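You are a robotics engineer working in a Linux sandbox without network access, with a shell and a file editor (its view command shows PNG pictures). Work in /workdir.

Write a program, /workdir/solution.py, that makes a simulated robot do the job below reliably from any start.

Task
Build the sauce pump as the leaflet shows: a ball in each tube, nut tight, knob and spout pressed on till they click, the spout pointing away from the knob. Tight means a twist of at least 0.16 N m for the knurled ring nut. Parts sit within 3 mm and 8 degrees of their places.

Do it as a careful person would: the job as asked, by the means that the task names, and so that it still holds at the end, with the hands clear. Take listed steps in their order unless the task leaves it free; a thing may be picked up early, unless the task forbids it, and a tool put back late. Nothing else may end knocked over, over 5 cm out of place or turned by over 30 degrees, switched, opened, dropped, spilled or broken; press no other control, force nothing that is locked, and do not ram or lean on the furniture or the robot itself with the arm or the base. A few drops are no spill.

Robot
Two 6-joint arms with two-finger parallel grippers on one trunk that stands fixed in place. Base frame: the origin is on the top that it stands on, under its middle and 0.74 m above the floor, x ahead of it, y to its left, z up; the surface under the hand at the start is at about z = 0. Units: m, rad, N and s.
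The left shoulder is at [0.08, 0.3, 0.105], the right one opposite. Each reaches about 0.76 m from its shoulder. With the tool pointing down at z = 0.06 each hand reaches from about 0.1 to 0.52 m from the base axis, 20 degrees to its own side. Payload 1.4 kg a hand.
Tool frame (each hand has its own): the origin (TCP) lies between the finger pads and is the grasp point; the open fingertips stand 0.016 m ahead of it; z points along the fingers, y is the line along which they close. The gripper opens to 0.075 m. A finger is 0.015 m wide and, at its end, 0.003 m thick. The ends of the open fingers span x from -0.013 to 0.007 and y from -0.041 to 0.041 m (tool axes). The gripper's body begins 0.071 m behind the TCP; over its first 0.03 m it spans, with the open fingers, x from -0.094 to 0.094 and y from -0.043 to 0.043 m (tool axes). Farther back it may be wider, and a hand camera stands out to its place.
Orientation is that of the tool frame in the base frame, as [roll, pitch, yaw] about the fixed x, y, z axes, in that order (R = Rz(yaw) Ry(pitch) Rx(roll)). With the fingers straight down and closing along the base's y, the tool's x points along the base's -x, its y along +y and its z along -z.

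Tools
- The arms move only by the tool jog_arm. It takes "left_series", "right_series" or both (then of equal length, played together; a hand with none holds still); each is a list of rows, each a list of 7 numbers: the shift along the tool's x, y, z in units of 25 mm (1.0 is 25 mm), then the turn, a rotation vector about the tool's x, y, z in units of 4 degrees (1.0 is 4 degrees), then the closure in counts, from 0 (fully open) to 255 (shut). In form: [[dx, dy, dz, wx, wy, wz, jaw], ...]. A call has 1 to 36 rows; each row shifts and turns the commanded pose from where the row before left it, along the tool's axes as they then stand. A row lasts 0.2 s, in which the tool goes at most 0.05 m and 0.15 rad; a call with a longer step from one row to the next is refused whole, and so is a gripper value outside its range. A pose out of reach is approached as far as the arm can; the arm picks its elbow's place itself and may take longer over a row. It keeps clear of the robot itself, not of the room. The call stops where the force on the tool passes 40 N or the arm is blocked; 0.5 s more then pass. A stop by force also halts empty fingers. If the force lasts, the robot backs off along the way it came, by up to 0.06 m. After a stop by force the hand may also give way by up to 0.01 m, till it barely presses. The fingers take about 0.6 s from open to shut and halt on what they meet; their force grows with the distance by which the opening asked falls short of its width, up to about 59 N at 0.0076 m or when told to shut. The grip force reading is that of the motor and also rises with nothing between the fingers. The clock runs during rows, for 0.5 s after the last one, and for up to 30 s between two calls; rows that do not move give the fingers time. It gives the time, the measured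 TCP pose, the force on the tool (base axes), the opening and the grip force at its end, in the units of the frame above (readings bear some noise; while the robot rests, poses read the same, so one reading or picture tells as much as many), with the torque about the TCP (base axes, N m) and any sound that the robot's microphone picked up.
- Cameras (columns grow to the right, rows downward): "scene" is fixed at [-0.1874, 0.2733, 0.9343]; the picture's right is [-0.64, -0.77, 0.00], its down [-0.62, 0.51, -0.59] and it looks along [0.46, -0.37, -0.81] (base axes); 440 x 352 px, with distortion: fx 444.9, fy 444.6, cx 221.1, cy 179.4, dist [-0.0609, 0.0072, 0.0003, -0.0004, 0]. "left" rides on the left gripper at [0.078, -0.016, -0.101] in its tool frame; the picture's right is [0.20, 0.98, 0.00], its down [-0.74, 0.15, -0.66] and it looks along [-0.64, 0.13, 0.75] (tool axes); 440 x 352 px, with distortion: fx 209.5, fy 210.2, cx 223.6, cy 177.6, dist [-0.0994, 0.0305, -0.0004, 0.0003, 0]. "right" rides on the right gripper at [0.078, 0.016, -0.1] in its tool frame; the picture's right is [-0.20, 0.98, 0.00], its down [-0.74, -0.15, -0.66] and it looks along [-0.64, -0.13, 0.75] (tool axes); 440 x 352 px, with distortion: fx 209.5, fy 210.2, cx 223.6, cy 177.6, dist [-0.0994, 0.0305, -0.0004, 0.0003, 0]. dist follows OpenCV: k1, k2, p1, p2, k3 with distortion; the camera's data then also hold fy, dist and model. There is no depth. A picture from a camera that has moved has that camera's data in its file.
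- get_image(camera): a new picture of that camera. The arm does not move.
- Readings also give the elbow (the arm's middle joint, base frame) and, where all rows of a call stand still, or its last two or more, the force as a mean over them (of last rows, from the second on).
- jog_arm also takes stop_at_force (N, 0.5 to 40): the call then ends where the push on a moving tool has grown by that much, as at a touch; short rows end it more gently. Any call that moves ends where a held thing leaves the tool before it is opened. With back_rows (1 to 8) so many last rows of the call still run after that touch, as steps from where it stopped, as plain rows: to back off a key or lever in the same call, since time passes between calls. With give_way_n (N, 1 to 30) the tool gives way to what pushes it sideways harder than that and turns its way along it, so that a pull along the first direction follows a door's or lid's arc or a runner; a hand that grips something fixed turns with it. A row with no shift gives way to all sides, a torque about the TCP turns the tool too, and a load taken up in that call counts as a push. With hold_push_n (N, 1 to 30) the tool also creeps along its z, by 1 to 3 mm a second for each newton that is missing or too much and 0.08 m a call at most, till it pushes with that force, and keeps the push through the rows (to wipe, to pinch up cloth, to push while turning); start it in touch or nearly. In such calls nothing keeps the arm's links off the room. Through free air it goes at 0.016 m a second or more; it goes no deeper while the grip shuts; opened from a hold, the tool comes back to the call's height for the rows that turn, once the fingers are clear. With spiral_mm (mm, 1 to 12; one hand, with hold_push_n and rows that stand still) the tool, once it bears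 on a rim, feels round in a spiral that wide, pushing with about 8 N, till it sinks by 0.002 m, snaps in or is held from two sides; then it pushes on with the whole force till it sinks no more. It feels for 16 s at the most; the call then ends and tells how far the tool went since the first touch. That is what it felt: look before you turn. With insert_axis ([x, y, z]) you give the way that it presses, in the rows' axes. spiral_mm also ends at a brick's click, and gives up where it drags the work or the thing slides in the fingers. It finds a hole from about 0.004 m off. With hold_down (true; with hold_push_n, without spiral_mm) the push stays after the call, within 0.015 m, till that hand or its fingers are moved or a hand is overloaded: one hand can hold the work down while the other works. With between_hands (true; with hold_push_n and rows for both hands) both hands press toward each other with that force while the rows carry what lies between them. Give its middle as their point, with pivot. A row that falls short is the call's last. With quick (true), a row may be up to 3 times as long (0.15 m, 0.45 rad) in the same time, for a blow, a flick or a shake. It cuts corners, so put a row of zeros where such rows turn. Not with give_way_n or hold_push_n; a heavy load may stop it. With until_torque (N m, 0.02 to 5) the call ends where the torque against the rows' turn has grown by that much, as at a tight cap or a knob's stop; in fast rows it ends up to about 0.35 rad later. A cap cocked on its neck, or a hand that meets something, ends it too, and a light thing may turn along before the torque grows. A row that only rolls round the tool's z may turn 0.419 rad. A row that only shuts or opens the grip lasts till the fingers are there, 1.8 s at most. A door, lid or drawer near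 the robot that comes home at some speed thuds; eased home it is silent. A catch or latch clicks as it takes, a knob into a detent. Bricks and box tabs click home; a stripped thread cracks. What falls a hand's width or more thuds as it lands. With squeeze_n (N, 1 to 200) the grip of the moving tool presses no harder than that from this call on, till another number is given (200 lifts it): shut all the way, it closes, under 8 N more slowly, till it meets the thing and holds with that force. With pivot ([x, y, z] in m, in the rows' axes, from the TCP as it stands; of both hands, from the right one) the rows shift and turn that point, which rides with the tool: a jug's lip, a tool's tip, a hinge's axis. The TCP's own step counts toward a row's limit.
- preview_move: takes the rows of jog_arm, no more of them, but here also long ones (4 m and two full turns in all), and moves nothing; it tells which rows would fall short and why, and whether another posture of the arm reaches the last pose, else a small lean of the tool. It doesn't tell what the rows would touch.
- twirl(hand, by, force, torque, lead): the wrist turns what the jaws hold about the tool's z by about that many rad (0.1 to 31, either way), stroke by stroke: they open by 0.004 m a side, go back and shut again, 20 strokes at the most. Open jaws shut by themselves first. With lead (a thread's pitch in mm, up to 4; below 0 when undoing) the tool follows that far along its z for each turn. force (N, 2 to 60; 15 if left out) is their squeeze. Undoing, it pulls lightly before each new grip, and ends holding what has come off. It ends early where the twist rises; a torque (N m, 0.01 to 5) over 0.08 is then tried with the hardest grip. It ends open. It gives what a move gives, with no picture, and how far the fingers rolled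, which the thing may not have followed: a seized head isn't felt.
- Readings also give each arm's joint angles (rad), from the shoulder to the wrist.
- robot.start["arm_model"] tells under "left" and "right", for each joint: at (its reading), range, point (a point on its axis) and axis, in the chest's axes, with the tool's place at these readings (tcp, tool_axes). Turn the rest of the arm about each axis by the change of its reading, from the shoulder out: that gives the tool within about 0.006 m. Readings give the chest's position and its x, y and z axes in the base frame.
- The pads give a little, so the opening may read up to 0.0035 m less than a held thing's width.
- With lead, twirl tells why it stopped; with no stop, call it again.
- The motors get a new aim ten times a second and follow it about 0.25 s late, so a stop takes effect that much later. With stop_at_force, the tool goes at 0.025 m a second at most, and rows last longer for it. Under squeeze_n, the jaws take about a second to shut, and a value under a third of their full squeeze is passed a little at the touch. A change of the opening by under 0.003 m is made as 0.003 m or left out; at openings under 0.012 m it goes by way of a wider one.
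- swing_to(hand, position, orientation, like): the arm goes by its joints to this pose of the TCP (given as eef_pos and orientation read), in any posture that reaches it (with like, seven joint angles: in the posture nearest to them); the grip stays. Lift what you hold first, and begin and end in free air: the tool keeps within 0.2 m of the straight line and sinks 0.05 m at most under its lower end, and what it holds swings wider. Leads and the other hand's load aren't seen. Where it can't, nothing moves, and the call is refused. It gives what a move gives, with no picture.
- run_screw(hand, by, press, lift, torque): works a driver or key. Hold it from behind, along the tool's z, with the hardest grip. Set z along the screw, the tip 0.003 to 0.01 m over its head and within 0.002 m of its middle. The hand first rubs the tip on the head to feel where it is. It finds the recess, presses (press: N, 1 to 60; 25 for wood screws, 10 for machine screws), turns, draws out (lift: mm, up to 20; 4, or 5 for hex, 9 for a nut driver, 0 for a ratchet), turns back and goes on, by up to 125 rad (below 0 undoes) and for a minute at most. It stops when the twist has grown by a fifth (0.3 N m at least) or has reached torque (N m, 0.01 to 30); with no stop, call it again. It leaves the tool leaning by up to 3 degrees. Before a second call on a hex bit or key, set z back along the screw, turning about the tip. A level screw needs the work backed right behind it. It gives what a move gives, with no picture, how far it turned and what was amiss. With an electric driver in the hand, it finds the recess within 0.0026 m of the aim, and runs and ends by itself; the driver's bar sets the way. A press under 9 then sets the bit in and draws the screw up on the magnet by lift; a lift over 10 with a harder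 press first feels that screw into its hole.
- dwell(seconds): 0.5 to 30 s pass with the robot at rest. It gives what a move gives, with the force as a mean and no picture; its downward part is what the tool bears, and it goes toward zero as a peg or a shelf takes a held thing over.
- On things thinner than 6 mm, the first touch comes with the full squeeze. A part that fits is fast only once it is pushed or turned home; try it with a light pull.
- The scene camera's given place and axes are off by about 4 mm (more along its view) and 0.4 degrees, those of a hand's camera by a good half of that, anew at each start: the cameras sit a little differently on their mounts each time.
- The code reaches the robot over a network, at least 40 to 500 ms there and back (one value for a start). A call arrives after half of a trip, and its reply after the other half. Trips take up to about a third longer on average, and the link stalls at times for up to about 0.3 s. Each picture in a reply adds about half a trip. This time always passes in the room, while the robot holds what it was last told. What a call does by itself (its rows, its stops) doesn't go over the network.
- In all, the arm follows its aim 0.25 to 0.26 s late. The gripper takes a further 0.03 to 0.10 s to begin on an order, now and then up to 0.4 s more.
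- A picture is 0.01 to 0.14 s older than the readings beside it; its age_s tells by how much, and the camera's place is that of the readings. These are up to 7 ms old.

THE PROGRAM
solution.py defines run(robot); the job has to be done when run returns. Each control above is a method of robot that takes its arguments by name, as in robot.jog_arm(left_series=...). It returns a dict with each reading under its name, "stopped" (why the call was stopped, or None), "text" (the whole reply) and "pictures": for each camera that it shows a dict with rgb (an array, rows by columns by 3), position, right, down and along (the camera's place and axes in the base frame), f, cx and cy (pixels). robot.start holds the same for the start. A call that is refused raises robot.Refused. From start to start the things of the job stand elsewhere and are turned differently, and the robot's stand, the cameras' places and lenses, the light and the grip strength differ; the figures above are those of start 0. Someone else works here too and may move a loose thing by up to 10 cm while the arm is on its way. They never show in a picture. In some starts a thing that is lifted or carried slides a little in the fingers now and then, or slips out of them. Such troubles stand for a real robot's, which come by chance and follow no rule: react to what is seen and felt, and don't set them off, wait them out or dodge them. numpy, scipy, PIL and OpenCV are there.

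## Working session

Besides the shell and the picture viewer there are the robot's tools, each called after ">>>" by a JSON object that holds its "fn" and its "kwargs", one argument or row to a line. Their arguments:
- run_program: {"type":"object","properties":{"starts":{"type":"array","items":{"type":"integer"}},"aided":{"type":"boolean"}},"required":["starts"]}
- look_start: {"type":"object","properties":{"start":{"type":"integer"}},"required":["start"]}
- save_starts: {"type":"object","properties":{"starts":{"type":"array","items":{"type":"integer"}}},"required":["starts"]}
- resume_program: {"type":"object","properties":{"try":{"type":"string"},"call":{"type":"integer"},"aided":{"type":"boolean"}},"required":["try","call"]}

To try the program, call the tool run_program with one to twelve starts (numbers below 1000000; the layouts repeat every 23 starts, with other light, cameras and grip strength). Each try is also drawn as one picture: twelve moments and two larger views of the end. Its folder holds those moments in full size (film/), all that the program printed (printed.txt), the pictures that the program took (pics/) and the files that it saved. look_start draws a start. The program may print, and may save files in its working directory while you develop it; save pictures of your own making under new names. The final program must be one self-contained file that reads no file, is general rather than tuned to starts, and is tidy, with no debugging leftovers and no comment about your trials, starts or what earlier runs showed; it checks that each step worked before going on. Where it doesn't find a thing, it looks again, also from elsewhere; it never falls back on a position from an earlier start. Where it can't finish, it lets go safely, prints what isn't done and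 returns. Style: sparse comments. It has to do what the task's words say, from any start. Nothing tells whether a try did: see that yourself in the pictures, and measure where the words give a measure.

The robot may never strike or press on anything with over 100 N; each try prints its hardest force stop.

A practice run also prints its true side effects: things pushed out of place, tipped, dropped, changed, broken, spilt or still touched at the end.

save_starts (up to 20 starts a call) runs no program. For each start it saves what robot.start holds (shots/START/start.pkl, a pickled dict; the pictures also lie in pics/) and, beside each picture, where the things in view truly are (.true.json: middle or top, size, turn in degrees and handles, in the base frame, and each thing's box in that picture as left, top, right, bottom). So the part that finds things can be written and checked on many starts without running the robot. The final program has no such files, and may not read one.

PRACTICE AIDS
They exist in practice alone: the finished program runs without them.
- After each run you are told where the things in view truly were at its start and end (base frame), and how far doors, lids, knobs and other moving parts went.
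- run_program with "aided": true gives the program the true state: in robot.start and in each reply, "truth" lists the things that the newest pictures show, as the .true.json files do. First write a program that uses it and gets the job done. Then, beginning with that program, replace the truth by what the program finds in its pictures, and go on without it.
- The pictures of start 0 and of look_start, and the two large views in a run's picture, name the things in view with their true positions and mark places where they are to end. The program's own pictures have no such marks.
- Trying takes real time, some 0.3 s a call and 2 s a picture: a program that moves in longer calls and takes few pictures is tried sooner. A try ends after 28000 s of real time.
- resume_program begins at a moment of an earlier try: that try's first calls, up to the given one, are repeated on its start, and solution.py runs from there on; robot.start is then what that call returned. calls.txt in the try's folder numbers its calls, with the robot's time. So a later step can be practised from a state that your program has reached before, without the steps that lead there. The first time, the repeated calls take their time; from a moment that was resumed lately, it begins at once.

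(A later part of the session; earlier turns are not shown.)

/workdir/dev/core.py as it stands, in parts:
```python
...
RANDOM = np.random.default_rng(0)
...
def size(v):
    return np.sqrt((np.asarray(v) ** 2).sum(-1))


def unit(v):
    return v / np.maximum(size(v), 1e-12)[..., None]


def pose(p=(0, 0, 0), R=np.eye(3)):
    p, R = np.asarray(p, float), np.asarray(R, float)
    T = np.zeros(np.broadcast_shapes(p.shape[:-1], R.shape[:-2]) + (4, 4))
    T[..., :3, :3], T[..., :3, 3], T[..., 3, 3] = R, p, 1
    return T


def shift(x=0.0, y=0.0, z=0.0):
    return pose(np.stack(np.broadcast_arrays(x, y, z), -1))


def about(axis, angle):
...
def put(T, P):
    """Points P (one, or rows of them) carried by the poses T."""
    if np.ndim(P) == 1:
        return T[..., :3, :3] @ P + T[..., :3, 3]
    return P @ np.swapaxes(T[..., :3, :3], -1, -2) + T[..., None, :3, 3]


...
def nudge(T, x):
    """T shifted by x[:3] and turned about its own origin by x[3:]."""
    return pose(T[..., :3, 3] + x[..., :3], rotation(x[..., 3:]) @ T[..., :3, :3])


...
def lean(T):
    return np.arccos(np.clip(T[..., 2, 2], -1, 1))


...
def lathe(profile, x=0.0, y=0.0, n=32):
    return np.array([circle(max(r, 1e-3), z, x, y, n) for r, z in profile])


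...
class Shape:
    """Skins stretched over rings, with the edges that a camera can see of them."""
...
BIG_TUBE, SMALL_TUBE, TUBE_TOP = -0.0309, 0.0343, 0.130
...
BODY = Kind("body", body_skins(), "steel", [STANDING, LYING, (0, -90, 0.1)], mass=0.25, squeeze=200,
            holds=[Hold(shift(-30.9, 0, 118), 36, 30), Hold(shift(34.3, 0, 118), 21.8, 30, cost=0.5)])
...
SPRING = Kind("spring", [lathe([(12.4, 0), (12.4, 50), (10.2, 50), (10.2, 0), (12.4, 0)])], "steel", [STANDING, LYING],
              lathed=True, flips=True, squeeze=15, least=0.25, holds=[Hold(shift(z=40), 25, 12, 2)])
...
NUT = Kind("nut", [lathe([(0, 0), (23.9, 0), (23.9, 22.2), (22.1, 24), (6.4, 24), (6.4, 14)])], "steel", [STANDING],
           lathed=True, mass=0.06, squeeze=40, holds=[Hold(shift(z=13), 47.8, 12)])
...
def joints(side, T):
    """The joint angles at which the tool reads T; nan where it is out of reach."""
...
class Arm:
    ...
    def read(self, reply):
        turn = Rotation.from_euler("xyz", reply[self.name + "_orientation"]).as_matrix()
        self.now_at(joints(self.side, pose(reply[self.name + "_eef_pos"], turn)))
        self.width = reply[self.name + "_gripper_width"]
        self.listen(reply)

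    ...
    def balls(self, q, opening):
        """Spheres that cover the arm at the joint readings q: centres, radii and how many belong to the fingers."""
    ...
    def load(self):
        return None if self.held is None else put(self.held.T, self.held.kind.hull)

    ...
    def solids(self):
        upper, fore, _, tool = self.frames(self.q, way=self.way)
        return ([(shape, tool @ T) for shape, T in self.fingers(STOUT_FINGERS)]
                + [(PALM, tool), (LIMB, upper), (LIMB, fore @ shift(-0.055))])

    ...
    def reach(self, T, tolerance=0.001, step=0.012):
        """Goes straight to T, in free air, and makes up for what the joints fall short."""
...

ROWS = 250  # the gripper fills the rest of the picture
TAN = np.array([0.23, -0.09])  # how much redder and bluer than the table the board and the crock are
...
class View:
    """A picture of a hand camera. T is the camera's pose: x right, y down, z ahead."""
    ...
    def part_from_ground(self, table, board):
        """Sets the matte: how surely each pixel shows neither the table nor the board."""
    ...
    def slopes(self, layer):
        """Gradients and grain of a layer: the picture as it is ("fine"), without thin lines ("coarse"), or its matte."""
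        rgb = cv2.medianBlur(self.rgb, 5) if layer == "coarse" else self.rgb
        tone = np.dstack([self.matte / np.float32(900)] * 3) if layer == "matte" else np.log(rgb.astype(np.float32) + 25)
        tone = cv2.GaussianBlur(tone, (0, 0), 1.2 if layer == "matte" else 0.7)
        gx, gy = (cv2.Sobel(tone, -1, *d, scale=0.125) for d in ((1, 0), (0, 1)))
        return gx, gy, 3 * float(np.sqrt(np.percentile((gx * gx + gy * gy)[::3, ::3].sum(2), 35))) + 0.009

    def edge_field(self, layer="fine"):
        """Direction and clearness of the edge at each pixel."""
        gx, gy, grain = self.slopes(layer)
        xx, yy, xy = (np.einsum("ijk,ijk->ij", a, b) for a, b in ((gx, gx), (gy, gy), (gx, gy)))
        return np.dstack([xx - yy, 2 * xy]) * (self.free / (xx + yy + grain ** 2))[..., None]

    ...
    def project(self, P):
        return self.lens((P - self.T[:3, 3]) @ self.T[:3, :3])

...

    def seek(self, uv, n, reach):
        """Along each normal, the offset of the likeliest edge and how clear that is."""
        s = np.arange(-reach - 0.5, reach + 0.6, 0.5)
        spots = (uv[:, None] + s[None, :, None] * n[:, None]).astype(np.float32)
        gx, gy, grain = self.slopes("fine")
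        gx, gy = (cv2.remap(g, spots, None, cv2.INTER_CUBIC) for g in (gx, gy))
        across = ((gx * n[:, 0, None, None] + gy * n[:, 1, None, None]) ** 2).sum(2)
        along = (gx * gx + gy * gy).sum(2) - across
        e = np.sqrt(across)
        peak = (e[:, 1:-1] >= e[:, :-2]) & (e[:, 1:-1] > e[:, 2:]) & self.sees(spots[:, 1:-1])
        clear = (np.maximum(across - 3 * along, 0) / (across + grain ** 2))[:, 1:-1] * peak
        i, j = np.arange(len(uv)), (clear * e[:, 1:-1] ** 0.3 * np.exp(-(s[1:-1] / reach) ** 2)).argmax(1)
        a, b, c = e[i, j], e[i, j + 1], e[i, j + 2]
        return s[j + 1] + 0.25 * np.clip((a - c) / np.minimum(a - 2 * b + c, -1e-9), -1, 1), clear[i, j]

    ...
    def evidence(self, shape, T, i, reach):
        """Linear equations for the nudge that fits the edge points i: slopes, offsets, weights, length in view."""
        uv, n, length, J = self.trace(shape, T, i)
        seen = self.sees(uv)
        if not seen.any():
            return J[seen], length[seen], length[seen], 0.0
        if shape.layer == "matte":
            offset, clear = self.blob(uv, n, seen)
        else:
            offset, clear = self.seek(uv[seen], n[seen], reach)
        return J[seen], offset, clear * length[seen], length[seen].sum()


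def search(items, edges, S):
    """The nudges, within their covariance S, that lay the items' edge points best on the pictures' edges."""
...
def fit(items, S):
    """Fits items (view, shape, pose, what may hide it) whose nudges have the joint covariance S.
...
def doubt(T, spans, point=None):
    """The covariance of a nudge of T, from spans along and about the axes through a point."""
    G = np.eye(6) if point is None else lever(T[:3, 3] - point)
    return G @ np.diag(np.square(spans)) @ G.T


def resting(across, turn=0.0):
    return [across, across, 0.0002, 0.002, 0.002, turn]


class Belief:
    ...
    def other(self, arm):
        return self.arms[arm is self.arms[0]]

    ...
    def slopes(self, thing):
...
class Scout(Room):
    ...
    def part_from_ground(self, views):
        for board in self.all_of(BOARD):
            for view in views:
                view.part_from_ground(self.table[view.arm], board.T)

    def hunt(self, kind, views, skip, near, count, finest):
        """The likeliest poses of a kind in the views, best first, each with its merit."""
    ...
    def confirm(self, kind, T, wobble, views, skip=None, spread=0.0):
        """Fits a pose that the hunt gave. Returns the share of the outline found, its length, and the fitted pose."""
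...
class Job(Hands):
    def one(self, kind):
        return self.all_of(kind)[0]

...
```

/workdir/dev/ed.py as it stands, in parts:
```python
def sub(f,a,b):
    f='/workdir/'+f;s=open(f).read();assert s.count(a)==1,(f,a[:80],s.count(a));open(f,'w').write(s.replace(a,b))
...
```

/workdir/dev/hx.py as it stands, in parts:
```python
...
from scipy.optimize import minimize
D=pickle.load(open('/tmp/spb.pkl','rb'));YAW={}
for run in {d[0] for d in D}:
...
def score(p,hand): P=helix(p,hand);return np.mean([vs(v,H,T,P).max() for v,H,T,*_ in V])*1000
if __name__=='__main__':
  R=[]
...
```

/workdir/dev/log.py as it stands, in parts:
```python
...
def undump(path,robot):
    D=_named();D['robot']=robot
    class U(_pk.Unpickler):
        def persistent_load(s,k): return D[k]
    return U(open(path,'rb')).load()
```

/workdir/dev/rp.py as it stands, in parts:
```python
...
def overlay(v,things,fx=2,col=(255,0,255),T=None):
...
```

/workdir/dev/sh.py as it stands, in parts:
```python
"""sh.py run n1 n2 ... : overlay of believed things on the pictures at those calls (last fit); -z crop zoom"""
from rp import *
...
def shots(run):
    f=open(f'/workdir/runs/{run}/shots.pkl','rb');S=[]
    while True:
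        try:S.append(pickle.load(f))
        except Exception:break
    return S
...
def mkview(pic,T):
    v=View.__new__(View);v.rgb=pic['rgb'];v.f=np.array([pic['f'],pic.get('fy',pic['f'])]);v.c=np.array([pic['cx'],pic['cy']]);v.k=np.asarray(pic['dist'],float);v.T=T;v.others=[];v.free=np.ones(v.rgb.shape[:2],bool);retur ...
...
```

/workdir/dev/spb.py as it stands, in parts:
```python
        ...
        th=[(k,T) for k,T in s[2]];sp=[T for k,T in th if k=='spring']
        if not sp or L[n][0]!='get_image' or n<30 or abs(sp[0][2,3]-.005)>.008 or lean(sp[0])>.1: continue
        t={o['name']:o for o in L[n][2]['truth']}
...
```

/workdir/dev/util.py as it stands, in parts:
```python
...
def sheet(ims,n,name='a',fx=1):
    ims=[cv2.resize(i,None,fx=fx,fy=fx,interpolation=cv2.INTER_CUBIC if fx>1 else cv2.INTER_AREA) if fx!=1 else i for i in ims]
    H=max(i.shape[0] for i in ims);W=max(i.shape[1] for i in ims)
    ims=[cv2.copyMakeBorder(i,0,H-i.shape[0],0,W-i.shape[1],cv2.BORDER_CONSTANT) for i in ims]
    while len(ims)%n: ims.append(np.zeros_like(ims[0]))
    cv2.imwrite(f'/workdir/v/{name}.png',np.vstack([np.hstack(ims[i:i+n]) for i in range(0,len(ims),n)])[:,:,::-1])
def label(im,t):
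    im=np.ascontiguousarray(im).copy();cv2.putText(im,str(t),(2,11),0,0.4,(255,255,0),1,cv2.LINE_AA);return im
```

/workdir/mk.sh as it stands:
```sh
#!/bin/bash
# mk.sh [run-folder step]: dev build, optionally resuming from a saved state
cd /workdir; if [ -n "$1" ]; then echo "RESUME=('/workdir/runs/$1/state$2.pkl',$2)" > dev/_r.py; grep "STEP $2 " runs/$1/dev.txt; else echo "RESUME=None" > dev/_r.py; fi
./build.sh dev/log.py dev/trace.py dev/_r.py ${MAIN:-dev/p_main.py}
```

```bash
cd /workdir && dev/py - <<'E'
from sh import *
import re
run='020_start4'
L=load('/workdir/runs/'+run)
for n in (107,108,110,112,114): print(n,[l for l in L[n][2]['text'].splitlines() if not re.match('(left|right)_|time|chest',l)],L[n][2]['time']-L[n-1][2].get('time',0))
for run in sorted(glob.glob('/workdir/runs/0[12]*')):
    try: L=load(run)
    except Exception: continue
    A={};bad=[];msgs=0
    for n,(f,a,r) in enumerate(L):
      for h,s in (('left',1),('right',-1)):
        if f=='swing_to' and a['hand']==h: A[h]=pose(a['position'],Rotation.from_euler('xyz',a['orientation']).as_matrix())
        if f=='jog_arm' and h+'_series' in a and h in A:
            for row in a[h+'_series']: A[h]=A[h]@pose(np.array(row[:3])*.025,Rotation.from_rotvec(np.radians(4)*np.array(row[3:6])).as_matrix())
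            q=np.delete(r[h+'_joint angles'],2);m=[l for l in r['text'].splitlines() if not re.match('(left|right)_|time|chest|heard',l)]
            if m and not r['stopped']: bad.append((n,h[0],round(abs(q-joints(s,A[h])).max(),2),m[0][:130]))
            if r['stopped']: del A[h]
    if bad: print(run[-10:],len(bad),bad[:2])
E
```

```text
107 ['left hand out of reach, approached as far as the arm can: row 34 (row 34: the arm would meet the other arm; short by 0.005 m and 0.017 rad)', "left joints allow a turn about the tool's z of: [0.349, -0.175]"] 7.599999999999966
108 ['left hand out of reach, approached as far as the arm can: row 1 (row 1: the arm would meet the other arm; short by 0.032 m and 0.087 rad)', "left joints allow a turn about the tool's z of: [0.349, -0.175]"] 0.7000000000000455
110 ["left joints allow a turn about the tool's z of: [0.175, -4.014]"] 267.9
112 ["left joints allow a turn about the tool's z of: [0.0, 0.0]"] 271.5
114 ['left hand out of reach, approached as far as the arm can: row 5 (row 5: joint 4 at its end (1 is at the shoulder); short by 0.008 m and 0.035 rad)', "left joints allow a turn about the tool's z of: [1.047, -3.142]"] 274.4
010_start0 57 [(2, 'l', np.float64(0.02), "left joints allow a turn about the tool's z of: [2.094, -2.094]"), (3, 'l', np.float64(0.01), "left joints allow a turn about the tool's z of: [2.094, -2.094]")]
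012_start0 84 [(3, 'l', np.float64(0.0), "left joints allow a turn about the tool's z of: [2.094, -2.094]"), (3, 'r', np.float64(0.0), "left joints allow a turn about the tool's z of: [2.094, -2.094]")]
012_start3 84 [(3, 'l', np.float64(0.01), "left joints allow a turn about the tool's z of: [2.094, -2.094]"), (3, 'r', np.float64(0.0), "left joints allow a turn about the tool's z of: [2.094, -2.094]")]
012_start5 84 [(3, 'l', np.float64(0.01), "left joints allow a turn about the tool's z of: [2.094, -2.094]"), (3, 'r', np.float64(0.0), "left joints allow a turn about the tool's z of: [2.094, -2.094]")]
013_start0 28 [(2, 'l', np.float64(0.01), "left joints allow a turn about the tool's z of: [2.269, -2.269]"), (4, 'l', np.float64(0.02), "left joints allow a turn about the tool's z of: [2.269, -2.269]")]
013_start1 28 [(2, 'l', np.float64(0.01), "left joints allow a turn about the tool's z of: [2.269, -2.269]"), (4, 'l', np.float64(0.01), "left joints allow a turn about the tool's z of: [2.269, -2.269]")]
13_start10 29 [(2, 'l', np.float64(0.01), "left joints allow a turn about the tool's z of: [2.269, -2.269]"), (4, 'l', np.float64(0.01), "left joints allow a turn about the tool's z of: [2.269, -2.269]")]
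13_start11 29 [(2, 'l', np.float64(0.01), "left joints allow a turn about the tool's z of: [2.269, -2.269]"), (4, 'l', np.float64(0.01), "left joints allow a turn about the tool's z of: [2.269, -2.269]")]
013_start2 24 [(2, 'l', np.float64(0.01), "left joints allow a turn about the tool's z of: [2.269, -2.269]"), (4, 'l', np.float64(0.01), "left joints allow a turn about the tool's z of: [2.269, -2.269]")]
013_start3 30 [(2, 'l', np.float64(0.01), "left joints allow a turn about the tool's z of: [2.269, -2.269]"), (4, 'l', np.float64(0.01), "left joints allow a turn about the tool's z of: [2.269, -2.269]")]
013_start4 27 [(2, 'l', np.float64(0.01), "left joints allow a turn about the tool's z of: [2.269, -2.269]"), (4, 'l', np.float64(0.01), "left joints allow a turn about the tool's z of: [2.269, -2.269]")]
013_start5 28 [(2, 'l', np.float64(0.0), "left joints allow a turn about the tool's z of: [2.269, -2.269]"), (4, 'l', np.float64(0.01), "left joints allow a turn about the tool's z of: [2.269, -2.269]")]
013_start6 26 [(2, 'l', np.float64(0.01), "left joints allow a turn about the tool's z of: [2.269, -2.269]"), (4, 'l', np.float64(0.01), "left joints allow a turn about the tool's z of: [2.269, -2.269]")]
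013_start7 29 [(2, 'l', np.float64(0.01), "left joints allow a turn about the tool's z of: [2.269, -2.269]"), (4, 'l', np.float64(0.01), "left joints allow a turn about the tool's z of: [2.269, -2.269]")]
013_start8 29 [(2, 'l', np.float64(0.01), "left joints allow a turn about the tool's z of: [2.269, -2.269]"), (4, 'l', np.float64(0.01), "left joints allow a turn about the tool's z of: [2.269, -2.269]")]
013_start9 28 [(2, 'l', np.float64(0.01), "left joints allow a turn about the tool's z of: [2.269, -2.269]"), (4, 'l', np.float64(0.01), "left joints allow a turn about the tool's z of: [2.269, -2.269]")]
014_start0 35 [(2, 'l', np.float64(0.01), "left joints allow a turn about the tool's z of: [2.269, -2.269]"), (4, 'l', np.float64(0.02), "left joints allow a turn about the tool's z of: [2.269, -2.269]")]
014_start1 38 [(2, 'l', np.float64(0.01), "left joints allow a turn about the tool's z of: [2.269, -2.269]"), (4, 'l', np.float64(0.01), "left joints allow a turn about the tool's z of: [2.269, -2.269]")]
014_start3 47 [(2, 'l', np.float64(0.01), "left joints allow a turn about the tool's z of: [2.269, -2.269]"), (4, 'l', np.float64(0.01), "left joints allow a turn about the tool's z of: [2.269, -2.269]")]
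014_start5 37 [(2, 'l', np.float64(0.0), "left joints allow a turn about the tool's z of: [2.269, -2.269]"), (4, 'l', np.float64(0.01), "left joints allow a turn about the tool's z of: [2.269, -2.269]")]
015_start0 39 [(2, 'l', np.float64(0.01), "left joints allow a turn about the tool's z of: [2.269, -2.269]"), (4, 'l', np.float64(0.02), "left joints allow a turn about the tool's z of: [2.269, -2.269]")]
015_start1 80 [(2, 'l', np.float64(0.01), "left joints allow a turn about the tool's z of: [2.269, -2.269]"), (4, 'l', np.float64(0.0), "left joints allow a turn about the tool's z of: [2.269, -2.269]")]
015_start3 103 [(2, 'l', np.float64(0.01), "left joints allow a turn about the tool's z of: [2.269, -2.269]"), (4, 'l', np.float64(0.01), "left joints allow a turn about the tool's z of: [2.269, -2.269]")]
015_start5 111 [(2, 'l', np.float64(0.01), "left joints allow a turn about the tool's z of: [2.269, -2.269]"), (4, 'l', np.float64(0.01), "left joints allow a turn about the tool's z of: [2.269, -2.269]")]
016_start1 150 [(2, 'l', np.float64(0.01), "left joints allow a turn about the tool's z of: [2.269, -2.269]"), (4, 'l', np.float64(0.01), "left joints allow a turn about the tool's z of: [2.269, -2.269]")]
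016_start3 216 [(2, 'l', np.float64(0.01), "left joints allow a turn about the tool's z of: [2.269, -2.269]"), (4, 'l', np.float64(0.02), "left joints allow a turn about the tool's z of: [2.269, -2.269]")]
016_start4 246 [(2, 'l', np.float64(0.01), "left joints allow a turn about the tool's z of: [2.269, -2.269]"), (4, 'l', np.float64(0.02), "left joints allow a turn about the tool's z of: [2.269, -2.269]")]
016_start5 107 [(2, 'l', np.float64(0.01), "left joints allow a turn about the tool's z of: [2.269, -2.269]"), (4, 'l', np.float64(0.01), "left joints allow a turn about the tool's z of: [2.269, -2.269]")]
020_start1 479 [(2, 'l', np.float64(0.01), "left joints allow a turn about the tool's z of: [2.269, -2.269]"), (4, 'l', np.float64(0.01), "left joints allow a turn about the tool's z of: [2.269, -2.269]")]
020_start3 615 [(2, 'l', np.float64(0.02), "left joints allow a turn about the tool's z of: [2.269, -2.269]"), (4, 'l', np.float64(0.02), "left joints allow a turn about the tool's z of: [2.269, -2.269]")]
020_start4 108 [(2, 'l', np.float64(0.01), "left joints allow a turn about the tool's z of: [2.269, -2.269]"), (4, 'l', np.float64(0.01), "left joints allow a turn about the tool's z of: [2.269, -2.269]")]
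020_start5 542 [(2, 'l', np.float64(0.01), "left joints allow a turn about the tool's z of: [2.269, -2.269]"), (4, 'l', np.float64(0.01), "left joints allow a turn about the tool's z of: [2.269, -2.269]")]
020_start6 122 [(2, 'l', np.float64(0.01), "left joints allow a turn about the tool's z of: [2.269, -2.269]"), (4, 'l', np.float64(0.01), "left joints allow a turn about the tool's z of: [2.269, -2.269]")]
020_start8 90 [(2, 'l', np.float64(0.01), "left joints allow a turn about the tool's z of: [2.269, -2.269]"), (4, 'l', np.float64(0.01), "left joints allow a turn about the tool's z of: [2.269, -2.269]")]
```

```bash
cd /workdir && dev/py - <<'E'
from sh import *
import re
for run in sorted(glob.glob('/workdir/runs/01[5-9]*')+glob.glob('/workdir/runs/02*')):
    L=load(run);bad=[(n,re.search('out of reach.*',r['text']).group()[43:150]) for n,(f,a,r) in enumerate(L) if 'out of reach' in r.get('text','')]
    if bad: print(run[-10:],len(bad),bad[:3])
j=undump('/workdir/runs/020_start4/fail.pkl',None);L=load('/workdir/runs/020_start4');r=L[107][2]
l,rt=j.arms;ql,qr=(np.delete(r[h+'_joint angles'],2) for h in('left','right'))
c,ra,_=l.balls(ql[None],.03);c2,r2,_=rt.balls(qr[None],.03);d=size(c[0][:,None]-c2[0])-ra[:,None]-r2;i=np.unravel_index(d.argmin(),d.shape);print(d.min(),i,c[0][i[0]],c2[0][i[1]],len(ra))
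print(r['left_eef_pos'],r['right_eef_pos'])
E
```

```text
020_start4 19 [(107, 'can: row 34 (row 34: the arm would meet the other arm; short by 0.005 m and 0.017 rad)'), (108, 'can: row 1 (row 1: the arm would meet the other arm; short by 0.032 m and 0.087 rad)'), (114, 'can: row 5 (row 5: joint 4 at its end (1 is at the shoulder); short by 0.008 m and 0.035 rad)')]
0.018339042263462974 (np.int64(120), np.int64(182)) [ 0.069 -0.243  0.284] [ 0.004 -0.279  0.271] 185
[0.1551, -0.2633, 0.2246] [0.2433, -0.3786, 0.2501]
```

```bash
cd /workdir && dev/py - <<'E'
from sh import *
import re
ims=[]
for run in ('020_start1','020_start3','020_start5','020_start8'):
    L=load('/workdir/runs/'+run);S={s[0]:s for s in shots(run)};txt=open(f'/workdir/runs/{run}/dev.txt').read().splitlines()
    ns=[int(txt[i+1].split()[0]) for i,l in enumerate(txt) if '> peer' in l]
    for k,n in enumerate(ns):
        if L[n][0]!='get_image': print('none',run,k);continue
        pic=list(L[n][2]['pictures'].values())[0];v=mkview(pic,S[n][1]);B=[T for kk,T in S[n][2] if kk=='body'][0]
        x=(BIG_TUBE,SMALL_TUBE,BIG_TUBE)[k];uv=v.project(put(B,np.array([[x,0,.13],[x,0,.023]])))
        im=cv2.getRectSubPix(pic['rgb'],(64,64),tuple(map(float,uv[0])));im=(255*(im/255)**.6).astype(np.uint8)
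        im=cv2.resize(im,None,fx=4,fy=4,interpolation=cv2.INTER_CUBIC);ims.append(label(im,f'{run[-1]} {k} {(uv[1]-uv[0]).round(1)} d{v.T[2,3]-.138:.2f}'))
sheet(ims,5)
E
```

```text
(no output)
```

View /workdir/v/a.png

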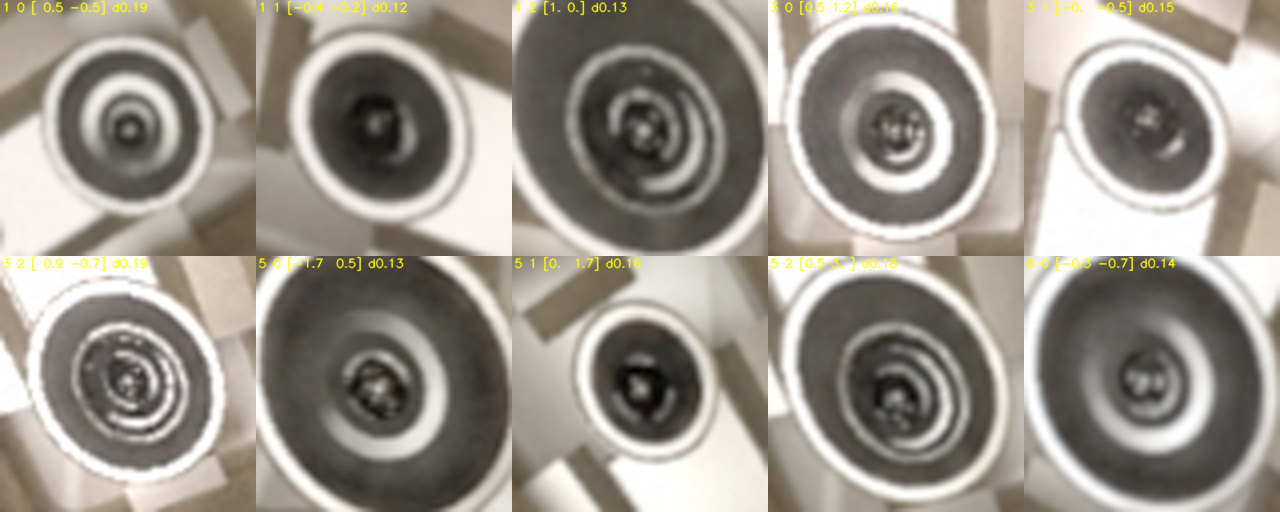

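```bash
cd /workdir/dev && cat > rv.py <<'E'
"""rebuild the views of a run around a dumped job"""
from sh import *
def views_from(run,j,n0,n1):
    L=load('/workdir/runs/'+run);S={s[0]:s for s in shots(run)};V=[]
    for n,(f,a,r) in enumerate(L[:n1+1]):
        if f in('jog_arm','swing_to'):
            for arm in j.arms: arm.read(r)
        if f=='get_image' and n>=n0 and n in S:
            arm=j.arms[a['camera']=='right'];v=View(r['pictures'][arm.name],arm,j.other(arm).solids());v.T=S[n][1];v.n=n;v.truth=r.get('truth');V.append(v)
    j.part_from_ground(V);return V
class Th:
    def __init__(s,k,T): s.kind,s.T=k,T
    def where(s): return s.T
E
./py - <<'E'
from rv import *
j=undump('/workdir/runs/020_start6/trouble94.pkl',None);V=views_from('020_start6',j,67,94)
print([(v.n,[(o['centre'],o['yaw'],o['tilt'],o['foot_top_z']) for o in v.truth if o['name']=='pump body']) for v in V][:3])
body=j.one(BODY)
j.things.remove(j.one(NUT))
for k in range(3):
    F=j.hunt(BODY,V,body,(np.array([.19,0,0]),.2),10000,1.2)
    print([(round(s,2),(T[:3,3]*1000).round(),round(np.degrees(lean(T))),round(j.confirm(BODY,T,w,V,body)[0],2)) for s,T,w in F[:3]])
T=F[0][1]
sheet([label(overlay(v,[(BODY.shape,T)],1.5),v.n) for v in V if v.n in(69,71,73,77)],2)
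E
```

```text
[(67, [([0.142, 0.07, 0.027], 40.0, 89, [-0.004, 0.058])]), (69, [([0.142, 0.07, 0.027], 40.0, 89, [-0.004, 0.058])]), (71, [([0.142, 0.07, 0.027], 40.0, 89, [-0.004, 0.058])])]
[(np.float64(0.43), array([184.,  20.,  26.]), 88, np.float64(0.61)), (np.float64(0.23), array([183.,  15.,  28.]), 94, np.float64(0.61)), (np.float64(0.22), array([195.,  23.,  32.]), 95, np.float64(0.61))]
[(np.float64(0.43), array([185.,  21.,  25.]), 90, np.float64(0.61)), (np.float64(0.22), array([195.,  25.,  36.]), 97, np.float64(0.56)), (np.float64(0.21), array([181.,  15.,  24.]), 91, np.float64(0.61))]
[(np.float64(0.41), array([184.,  22.,  24.]), 87, np.float64(0.61)), (np.float64(0.24), array([184.,  15.,  26.]), 93, np.float64(0.61)), (np.float64(0.21), array([106., 122.,  24.]), 82, np.float64(0.27))]
```

```bash
cd /workdir/dev && ./py - <<'E'
from rv import *
ims=[]
for run,dump_,ns in (('020_start4','trouble120',(88,95,97,99,101,103)),('020_start1','state4',(90,136,139,141)),('020_start8','state2',(86,93)),('020_start5','state4',(145,148,153))):
    j=undump(f'/workdir/runs/{run}/{dump_}.pkl',None);V=views_from(run,j,min(ns),max(ns))
    for v in V:
        if v.n not in ns: continue
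        o=[o for o in v.truth if o['name']=='pump spring'][0];uv=v.project(np.array(o['centre']));c=tuple(map(float,uv))
        a=cv2.getRectSubPix(v.rgb,(100,100),c);m=v.matte
        m2=cv2.morphologyEx(m,cv2.MORPH_CLOSE,cv2.getStructuringElement(cv2.MORPH_ELLIPSE,(9,9)))
        ims.append(label(np.hstack([a]+[cv2.cvtColor(cv2.getRectSubPix(x,(100,100),c),cv2.COLOR_GRAY2RGB) for x in(m,m2)]),v.n))
sheet(ims,3,fx=1.5)
E
```

```text
(no output)
```

View /workdir/v/a.png

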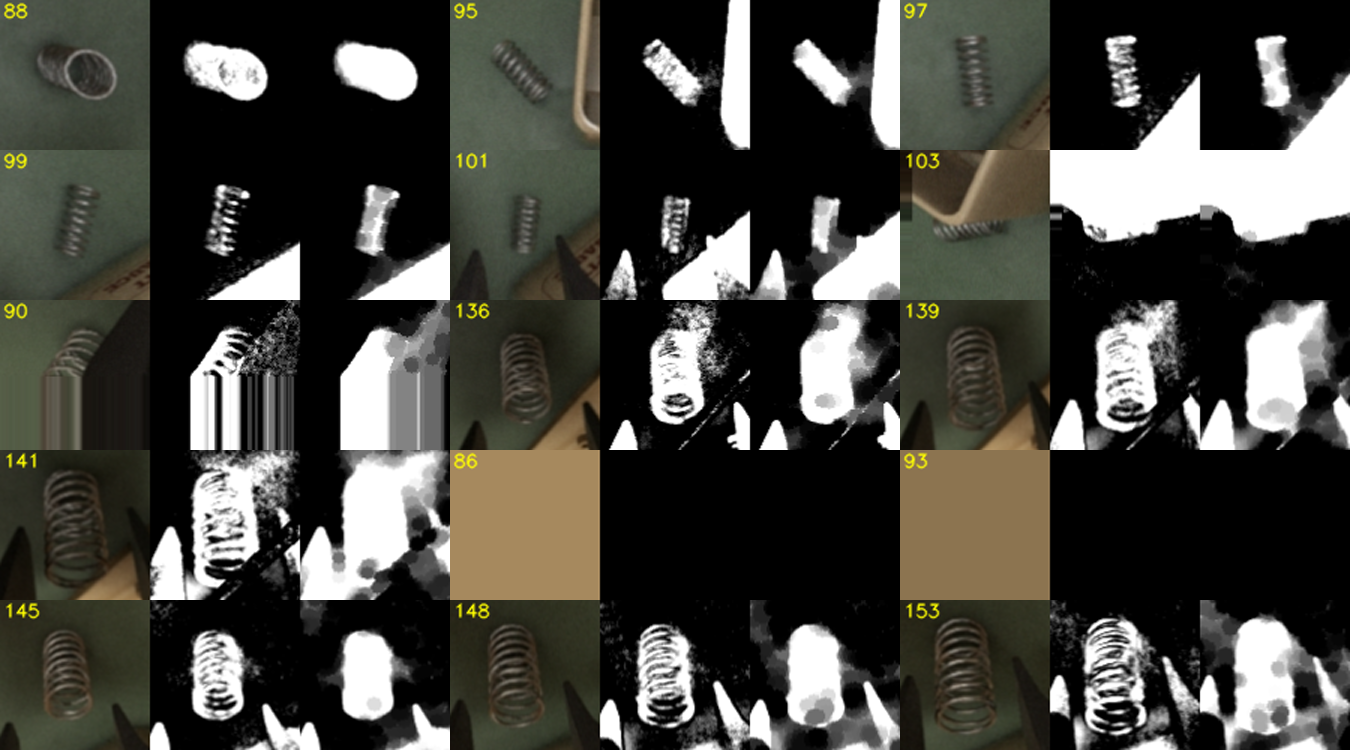

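```bash
cd /workdir && cp -r src /tmp/src_020 && cat dev/ed.py && dev/py - <<'E'
import os;os.chdir('/workdir')
from ed import *
sub('src/50_view.py','''        """Gradients and grain of a layer: the picture as it is ("fine"), without thin lines ("coarse"), or its matte."""
        rgb = cv2.medianBlur(self.rgb, 5) if layer == "coarse" else self.rgb
        tone = np.dstack([self.matte / np.float32(900)] * 3) if layer == "matte" else np.log(rgb.astype(np.float32) + 25)
        tone = cv2.GaussianBlur(tone, (0, 0), 1.2 if layer == "matte" else 0.7)
''','''        """Gradients and grain of a layer of the picture.

        "fine": as it is; "coarse": without thin lines; "filled": without the gaps between thin lines; or its "matte".
        """
        rgb = cv2.medianBlur(self.rgb, 5) if layer == "coarse" else self.rgb
        tone = np.dstack([self.matte / np.float32(900)] * 3) if layer == "matte" else np.log(rgb.astype(np.float32) + 25)
        if layer == "filled":
            tone = cv2.GaussianBlur(np.dstack([tone.mean(2), RK * (tone[..., 0] - tone[..., 1])]), (0, 0), SG)
            disc = cv2.getStructuringElement(cv2.MORPH_ELLIPSE, (KS, KS))
            tone = np.dstack([cv2.morphologyEx(tone, way, disc) for way in (cv2.MORPH_CLOSE, cv2.MORPH_OPEN)])
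        tone = cv2.GaussianBlur(tone, (0, 0), 0.7 if layer in ("fine", "coarse") else 1.2)
''')
sub('src/50_view.py','def seek(self, uv, n, reach):','def seek(self, uv, n, reach, layer):')
sub('src/50_view.py','self.slopes("fine")','self.slopes(layer)')
sub('src/50_view.py','self.seek(uv[seen], n[seen], reach)','self.seek(uv[seen], n[seen], reach, shape.layer)')
sub('src/50_view.py','ROWS = 250','RK, SG, KS = 3, 0.7, 11\nROWS = 250')
E
./mk.sh; cat > dev/spf.py <<'E'
from rv import *
import core as C
D=pickle.load(open('/tmp/spb.pkl','rb'));V=[]
for run,n,pic,Cm,T,B in D:
    d=size(Cm[:3,3]-T[:3,3])
    if d<.3 and not any(v.run==run and size(v.T[:3,3]-Cm[:3,3])<.015 for v in V):
        v=mkview(pic,Cm);uv=v.project(put(T,SPRING.hull));v.run=run;v.n=n;v.true=T;v.d=d
        if uv[:,1].max()<200+40*(abs(uv[:,0].mean()-225)<25) and uv[:,1].min()>5 and uv[:,0].min()>5 and uv[:,0].max()<435 and (uv[:,1].max()<140 or d<.19): V.append(v)
j=undump('/workdir/runs/020_start4/trouble120.pkl',None);W=[v for v in views_from('020_start4',j,95,111) if v.n in(95,97,99,101)]
TL=shift(.2365,-.104,.0125)@about(2,np.radians(-44))@about(1,np.pi/2)@shift(z=-.025)
def test(sh,tag):
    C.View.slopes.cache_clear();R=[]
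    for v in V:
        T=shift(*RANDOM.normal(0,.002,2))@v.true
        x,H,g,s,l,b=fit([(v,sh,T,[])],doubt(T,resting(.003)));e=(nudge(T,x[0])-v.true)[:2,3]*1000;u=unit((v.T-T)[:2,3])
        T=shift(*(.06*unit(RANDOM.normal(size=2))))@T;s0=fit([(v,sh,T,[])],doubt(T,resting(.003)))[3][0]
        R.append((v.d,e@u,e@[-u[1],u[0]],s[0],s0))
    R=np.array(R);o=tag
    for m in (R[:,0]<.19,R[:,0]>=.19): o+=f' | n{m.sum()} tow {R[m,1].mean():.1f}+-{R[m,1].std():.1f} acr {R[m,2].std():.1f} sup {np.percentile(R[m,3],[10,50]).round(2)} null {np.percentile(R[m,4],80):.2f}'
    print(o,'| lying',[round(float(fit([(v,sh,TL,[])],doubt(TL,[.003,.003,.001,.1,.1,.1],put(TL,sh.middle)))[3][0]),2) for v in W])
def solid(r=12.5,e=0):
    sh=Shape([lathe([(0,e),(r,e),(r,50-e),(0,50-e)])],'filled');sh.sharp[:]=False;return sh
if __name__=='__main__':
    test(SPRING.shape,'old')
    for C.RK,C.SG,C.KS in((3,.7,11),(1.5,.7,11),(5,.7,11),(3,.5,11),(3,1,11),(3,.7,15),(3,.7,9)): test(solid(),str((C.RK,C.SG,C.KS)))
E
dev/py spf.py
```

```text
def sub(f,a,b):
    f='/workdir/'+f;s=open(f).read();assert s.count(a)==1,(f,a[:80],s.count(a));open(f,'w').write(s.replace(a,b))
def cut(f,a,b,new):
    f='/workdir/'+f;s=open(f).read();assert s.count(a)==1,(f,a,s.count(a));i=s.index(a);j=s.index(b,i+1) if b else len(s);open(f,'w').write(s[:i]+new+s[j:])
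old | n15 tow 2.4+-2.3 acr 0.7 sup [0.35 0.38] null 0.09 | n2 tow 1.0+-3.3 acr 1.1 sup [0.45 0.49] null 0.28 | lying [0.35, 0.26, 0.19, 0.36]
(3, 0.7, 11) | n15 tow 0.1+-1.8 acr 0.7 sup [0.34 0.41] null 0.15 | n2 tow -1.2+-0.5 acr 0.5 sup [0.45 0.46] null 0.06 | lying [0.61, 0.48, 0.43, 0.53]
(1.5, 0.7, 11) | n15 tow 0.5+-1.8 acr 0.7 sup [0.34 0.41] null 0.06 | n2 tow -1.5+-0.5 acr 1.4 sup [0.46 0.47] null 0.07 | lying [0.58, 0.55, 0.42, 0.46]
(5, 0.7, 11) | n15 tow -0.7+-1.5 acr 0.9 sup [0.37 0.44] null 0.03 | n2 tow -0.5+-0.1 acr 0.2 sup [0.4  0.46] null 0.00 | lying [0.43, 0.38, 0.39, 0.53]
(3, 0.5, 11) | n15 tow 0.0+-1.7 acr 0.7 sup [0.33 0.44] null 0.09 | n2 tow -1.2+-0.3 acr 1.0 sup [0.45 0.48] null 0.01 | lying [0.61, 0.5, 0.42, 0.54]
(3, 1, 11) | n15 tow -0.0+-1.4 acr 0.8 sup [0.32 0.4 ] null 0.08 | n2 tow -1.3+-0.7 acr 0.5 sup [0.43 0.44] null 0.03 | lying [0.59, 0.42, 0.41, 0.51]
(3, 0.7, 15) | n15 tow 0.1+-1.7 acr 0.5 sup [0.35 0.42] null 0.08 | n2 tow -0.5+-0.1 acr 0.9 sup [0.43 0.46] null 0.04 | lying [0.63, 0.46, 0.47, 0.48]
(3, 0.7, 9) | n15 tow -0.5+-1.7 acr 0.9 sup [0.37 0.41] null 0.08 | n2 tow -0.9+-0.1 acr 0.6 sup [0.46 0.47] null 0.03 | lying [0.55, 0.43, 0.35, 0.51]/workdir/dev/core.py:820: RuntimeWarning: divide by zero encountered in scalar divide
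  share = 260 / sum(length.sum() for _, _, length in picked)
/workdir/dev/core.py:821: RuntimeWarning: invalid value encountered in multiply
  chosen = [RANDOM.random(len(length)) < length * share for _, _, length in picked]
```

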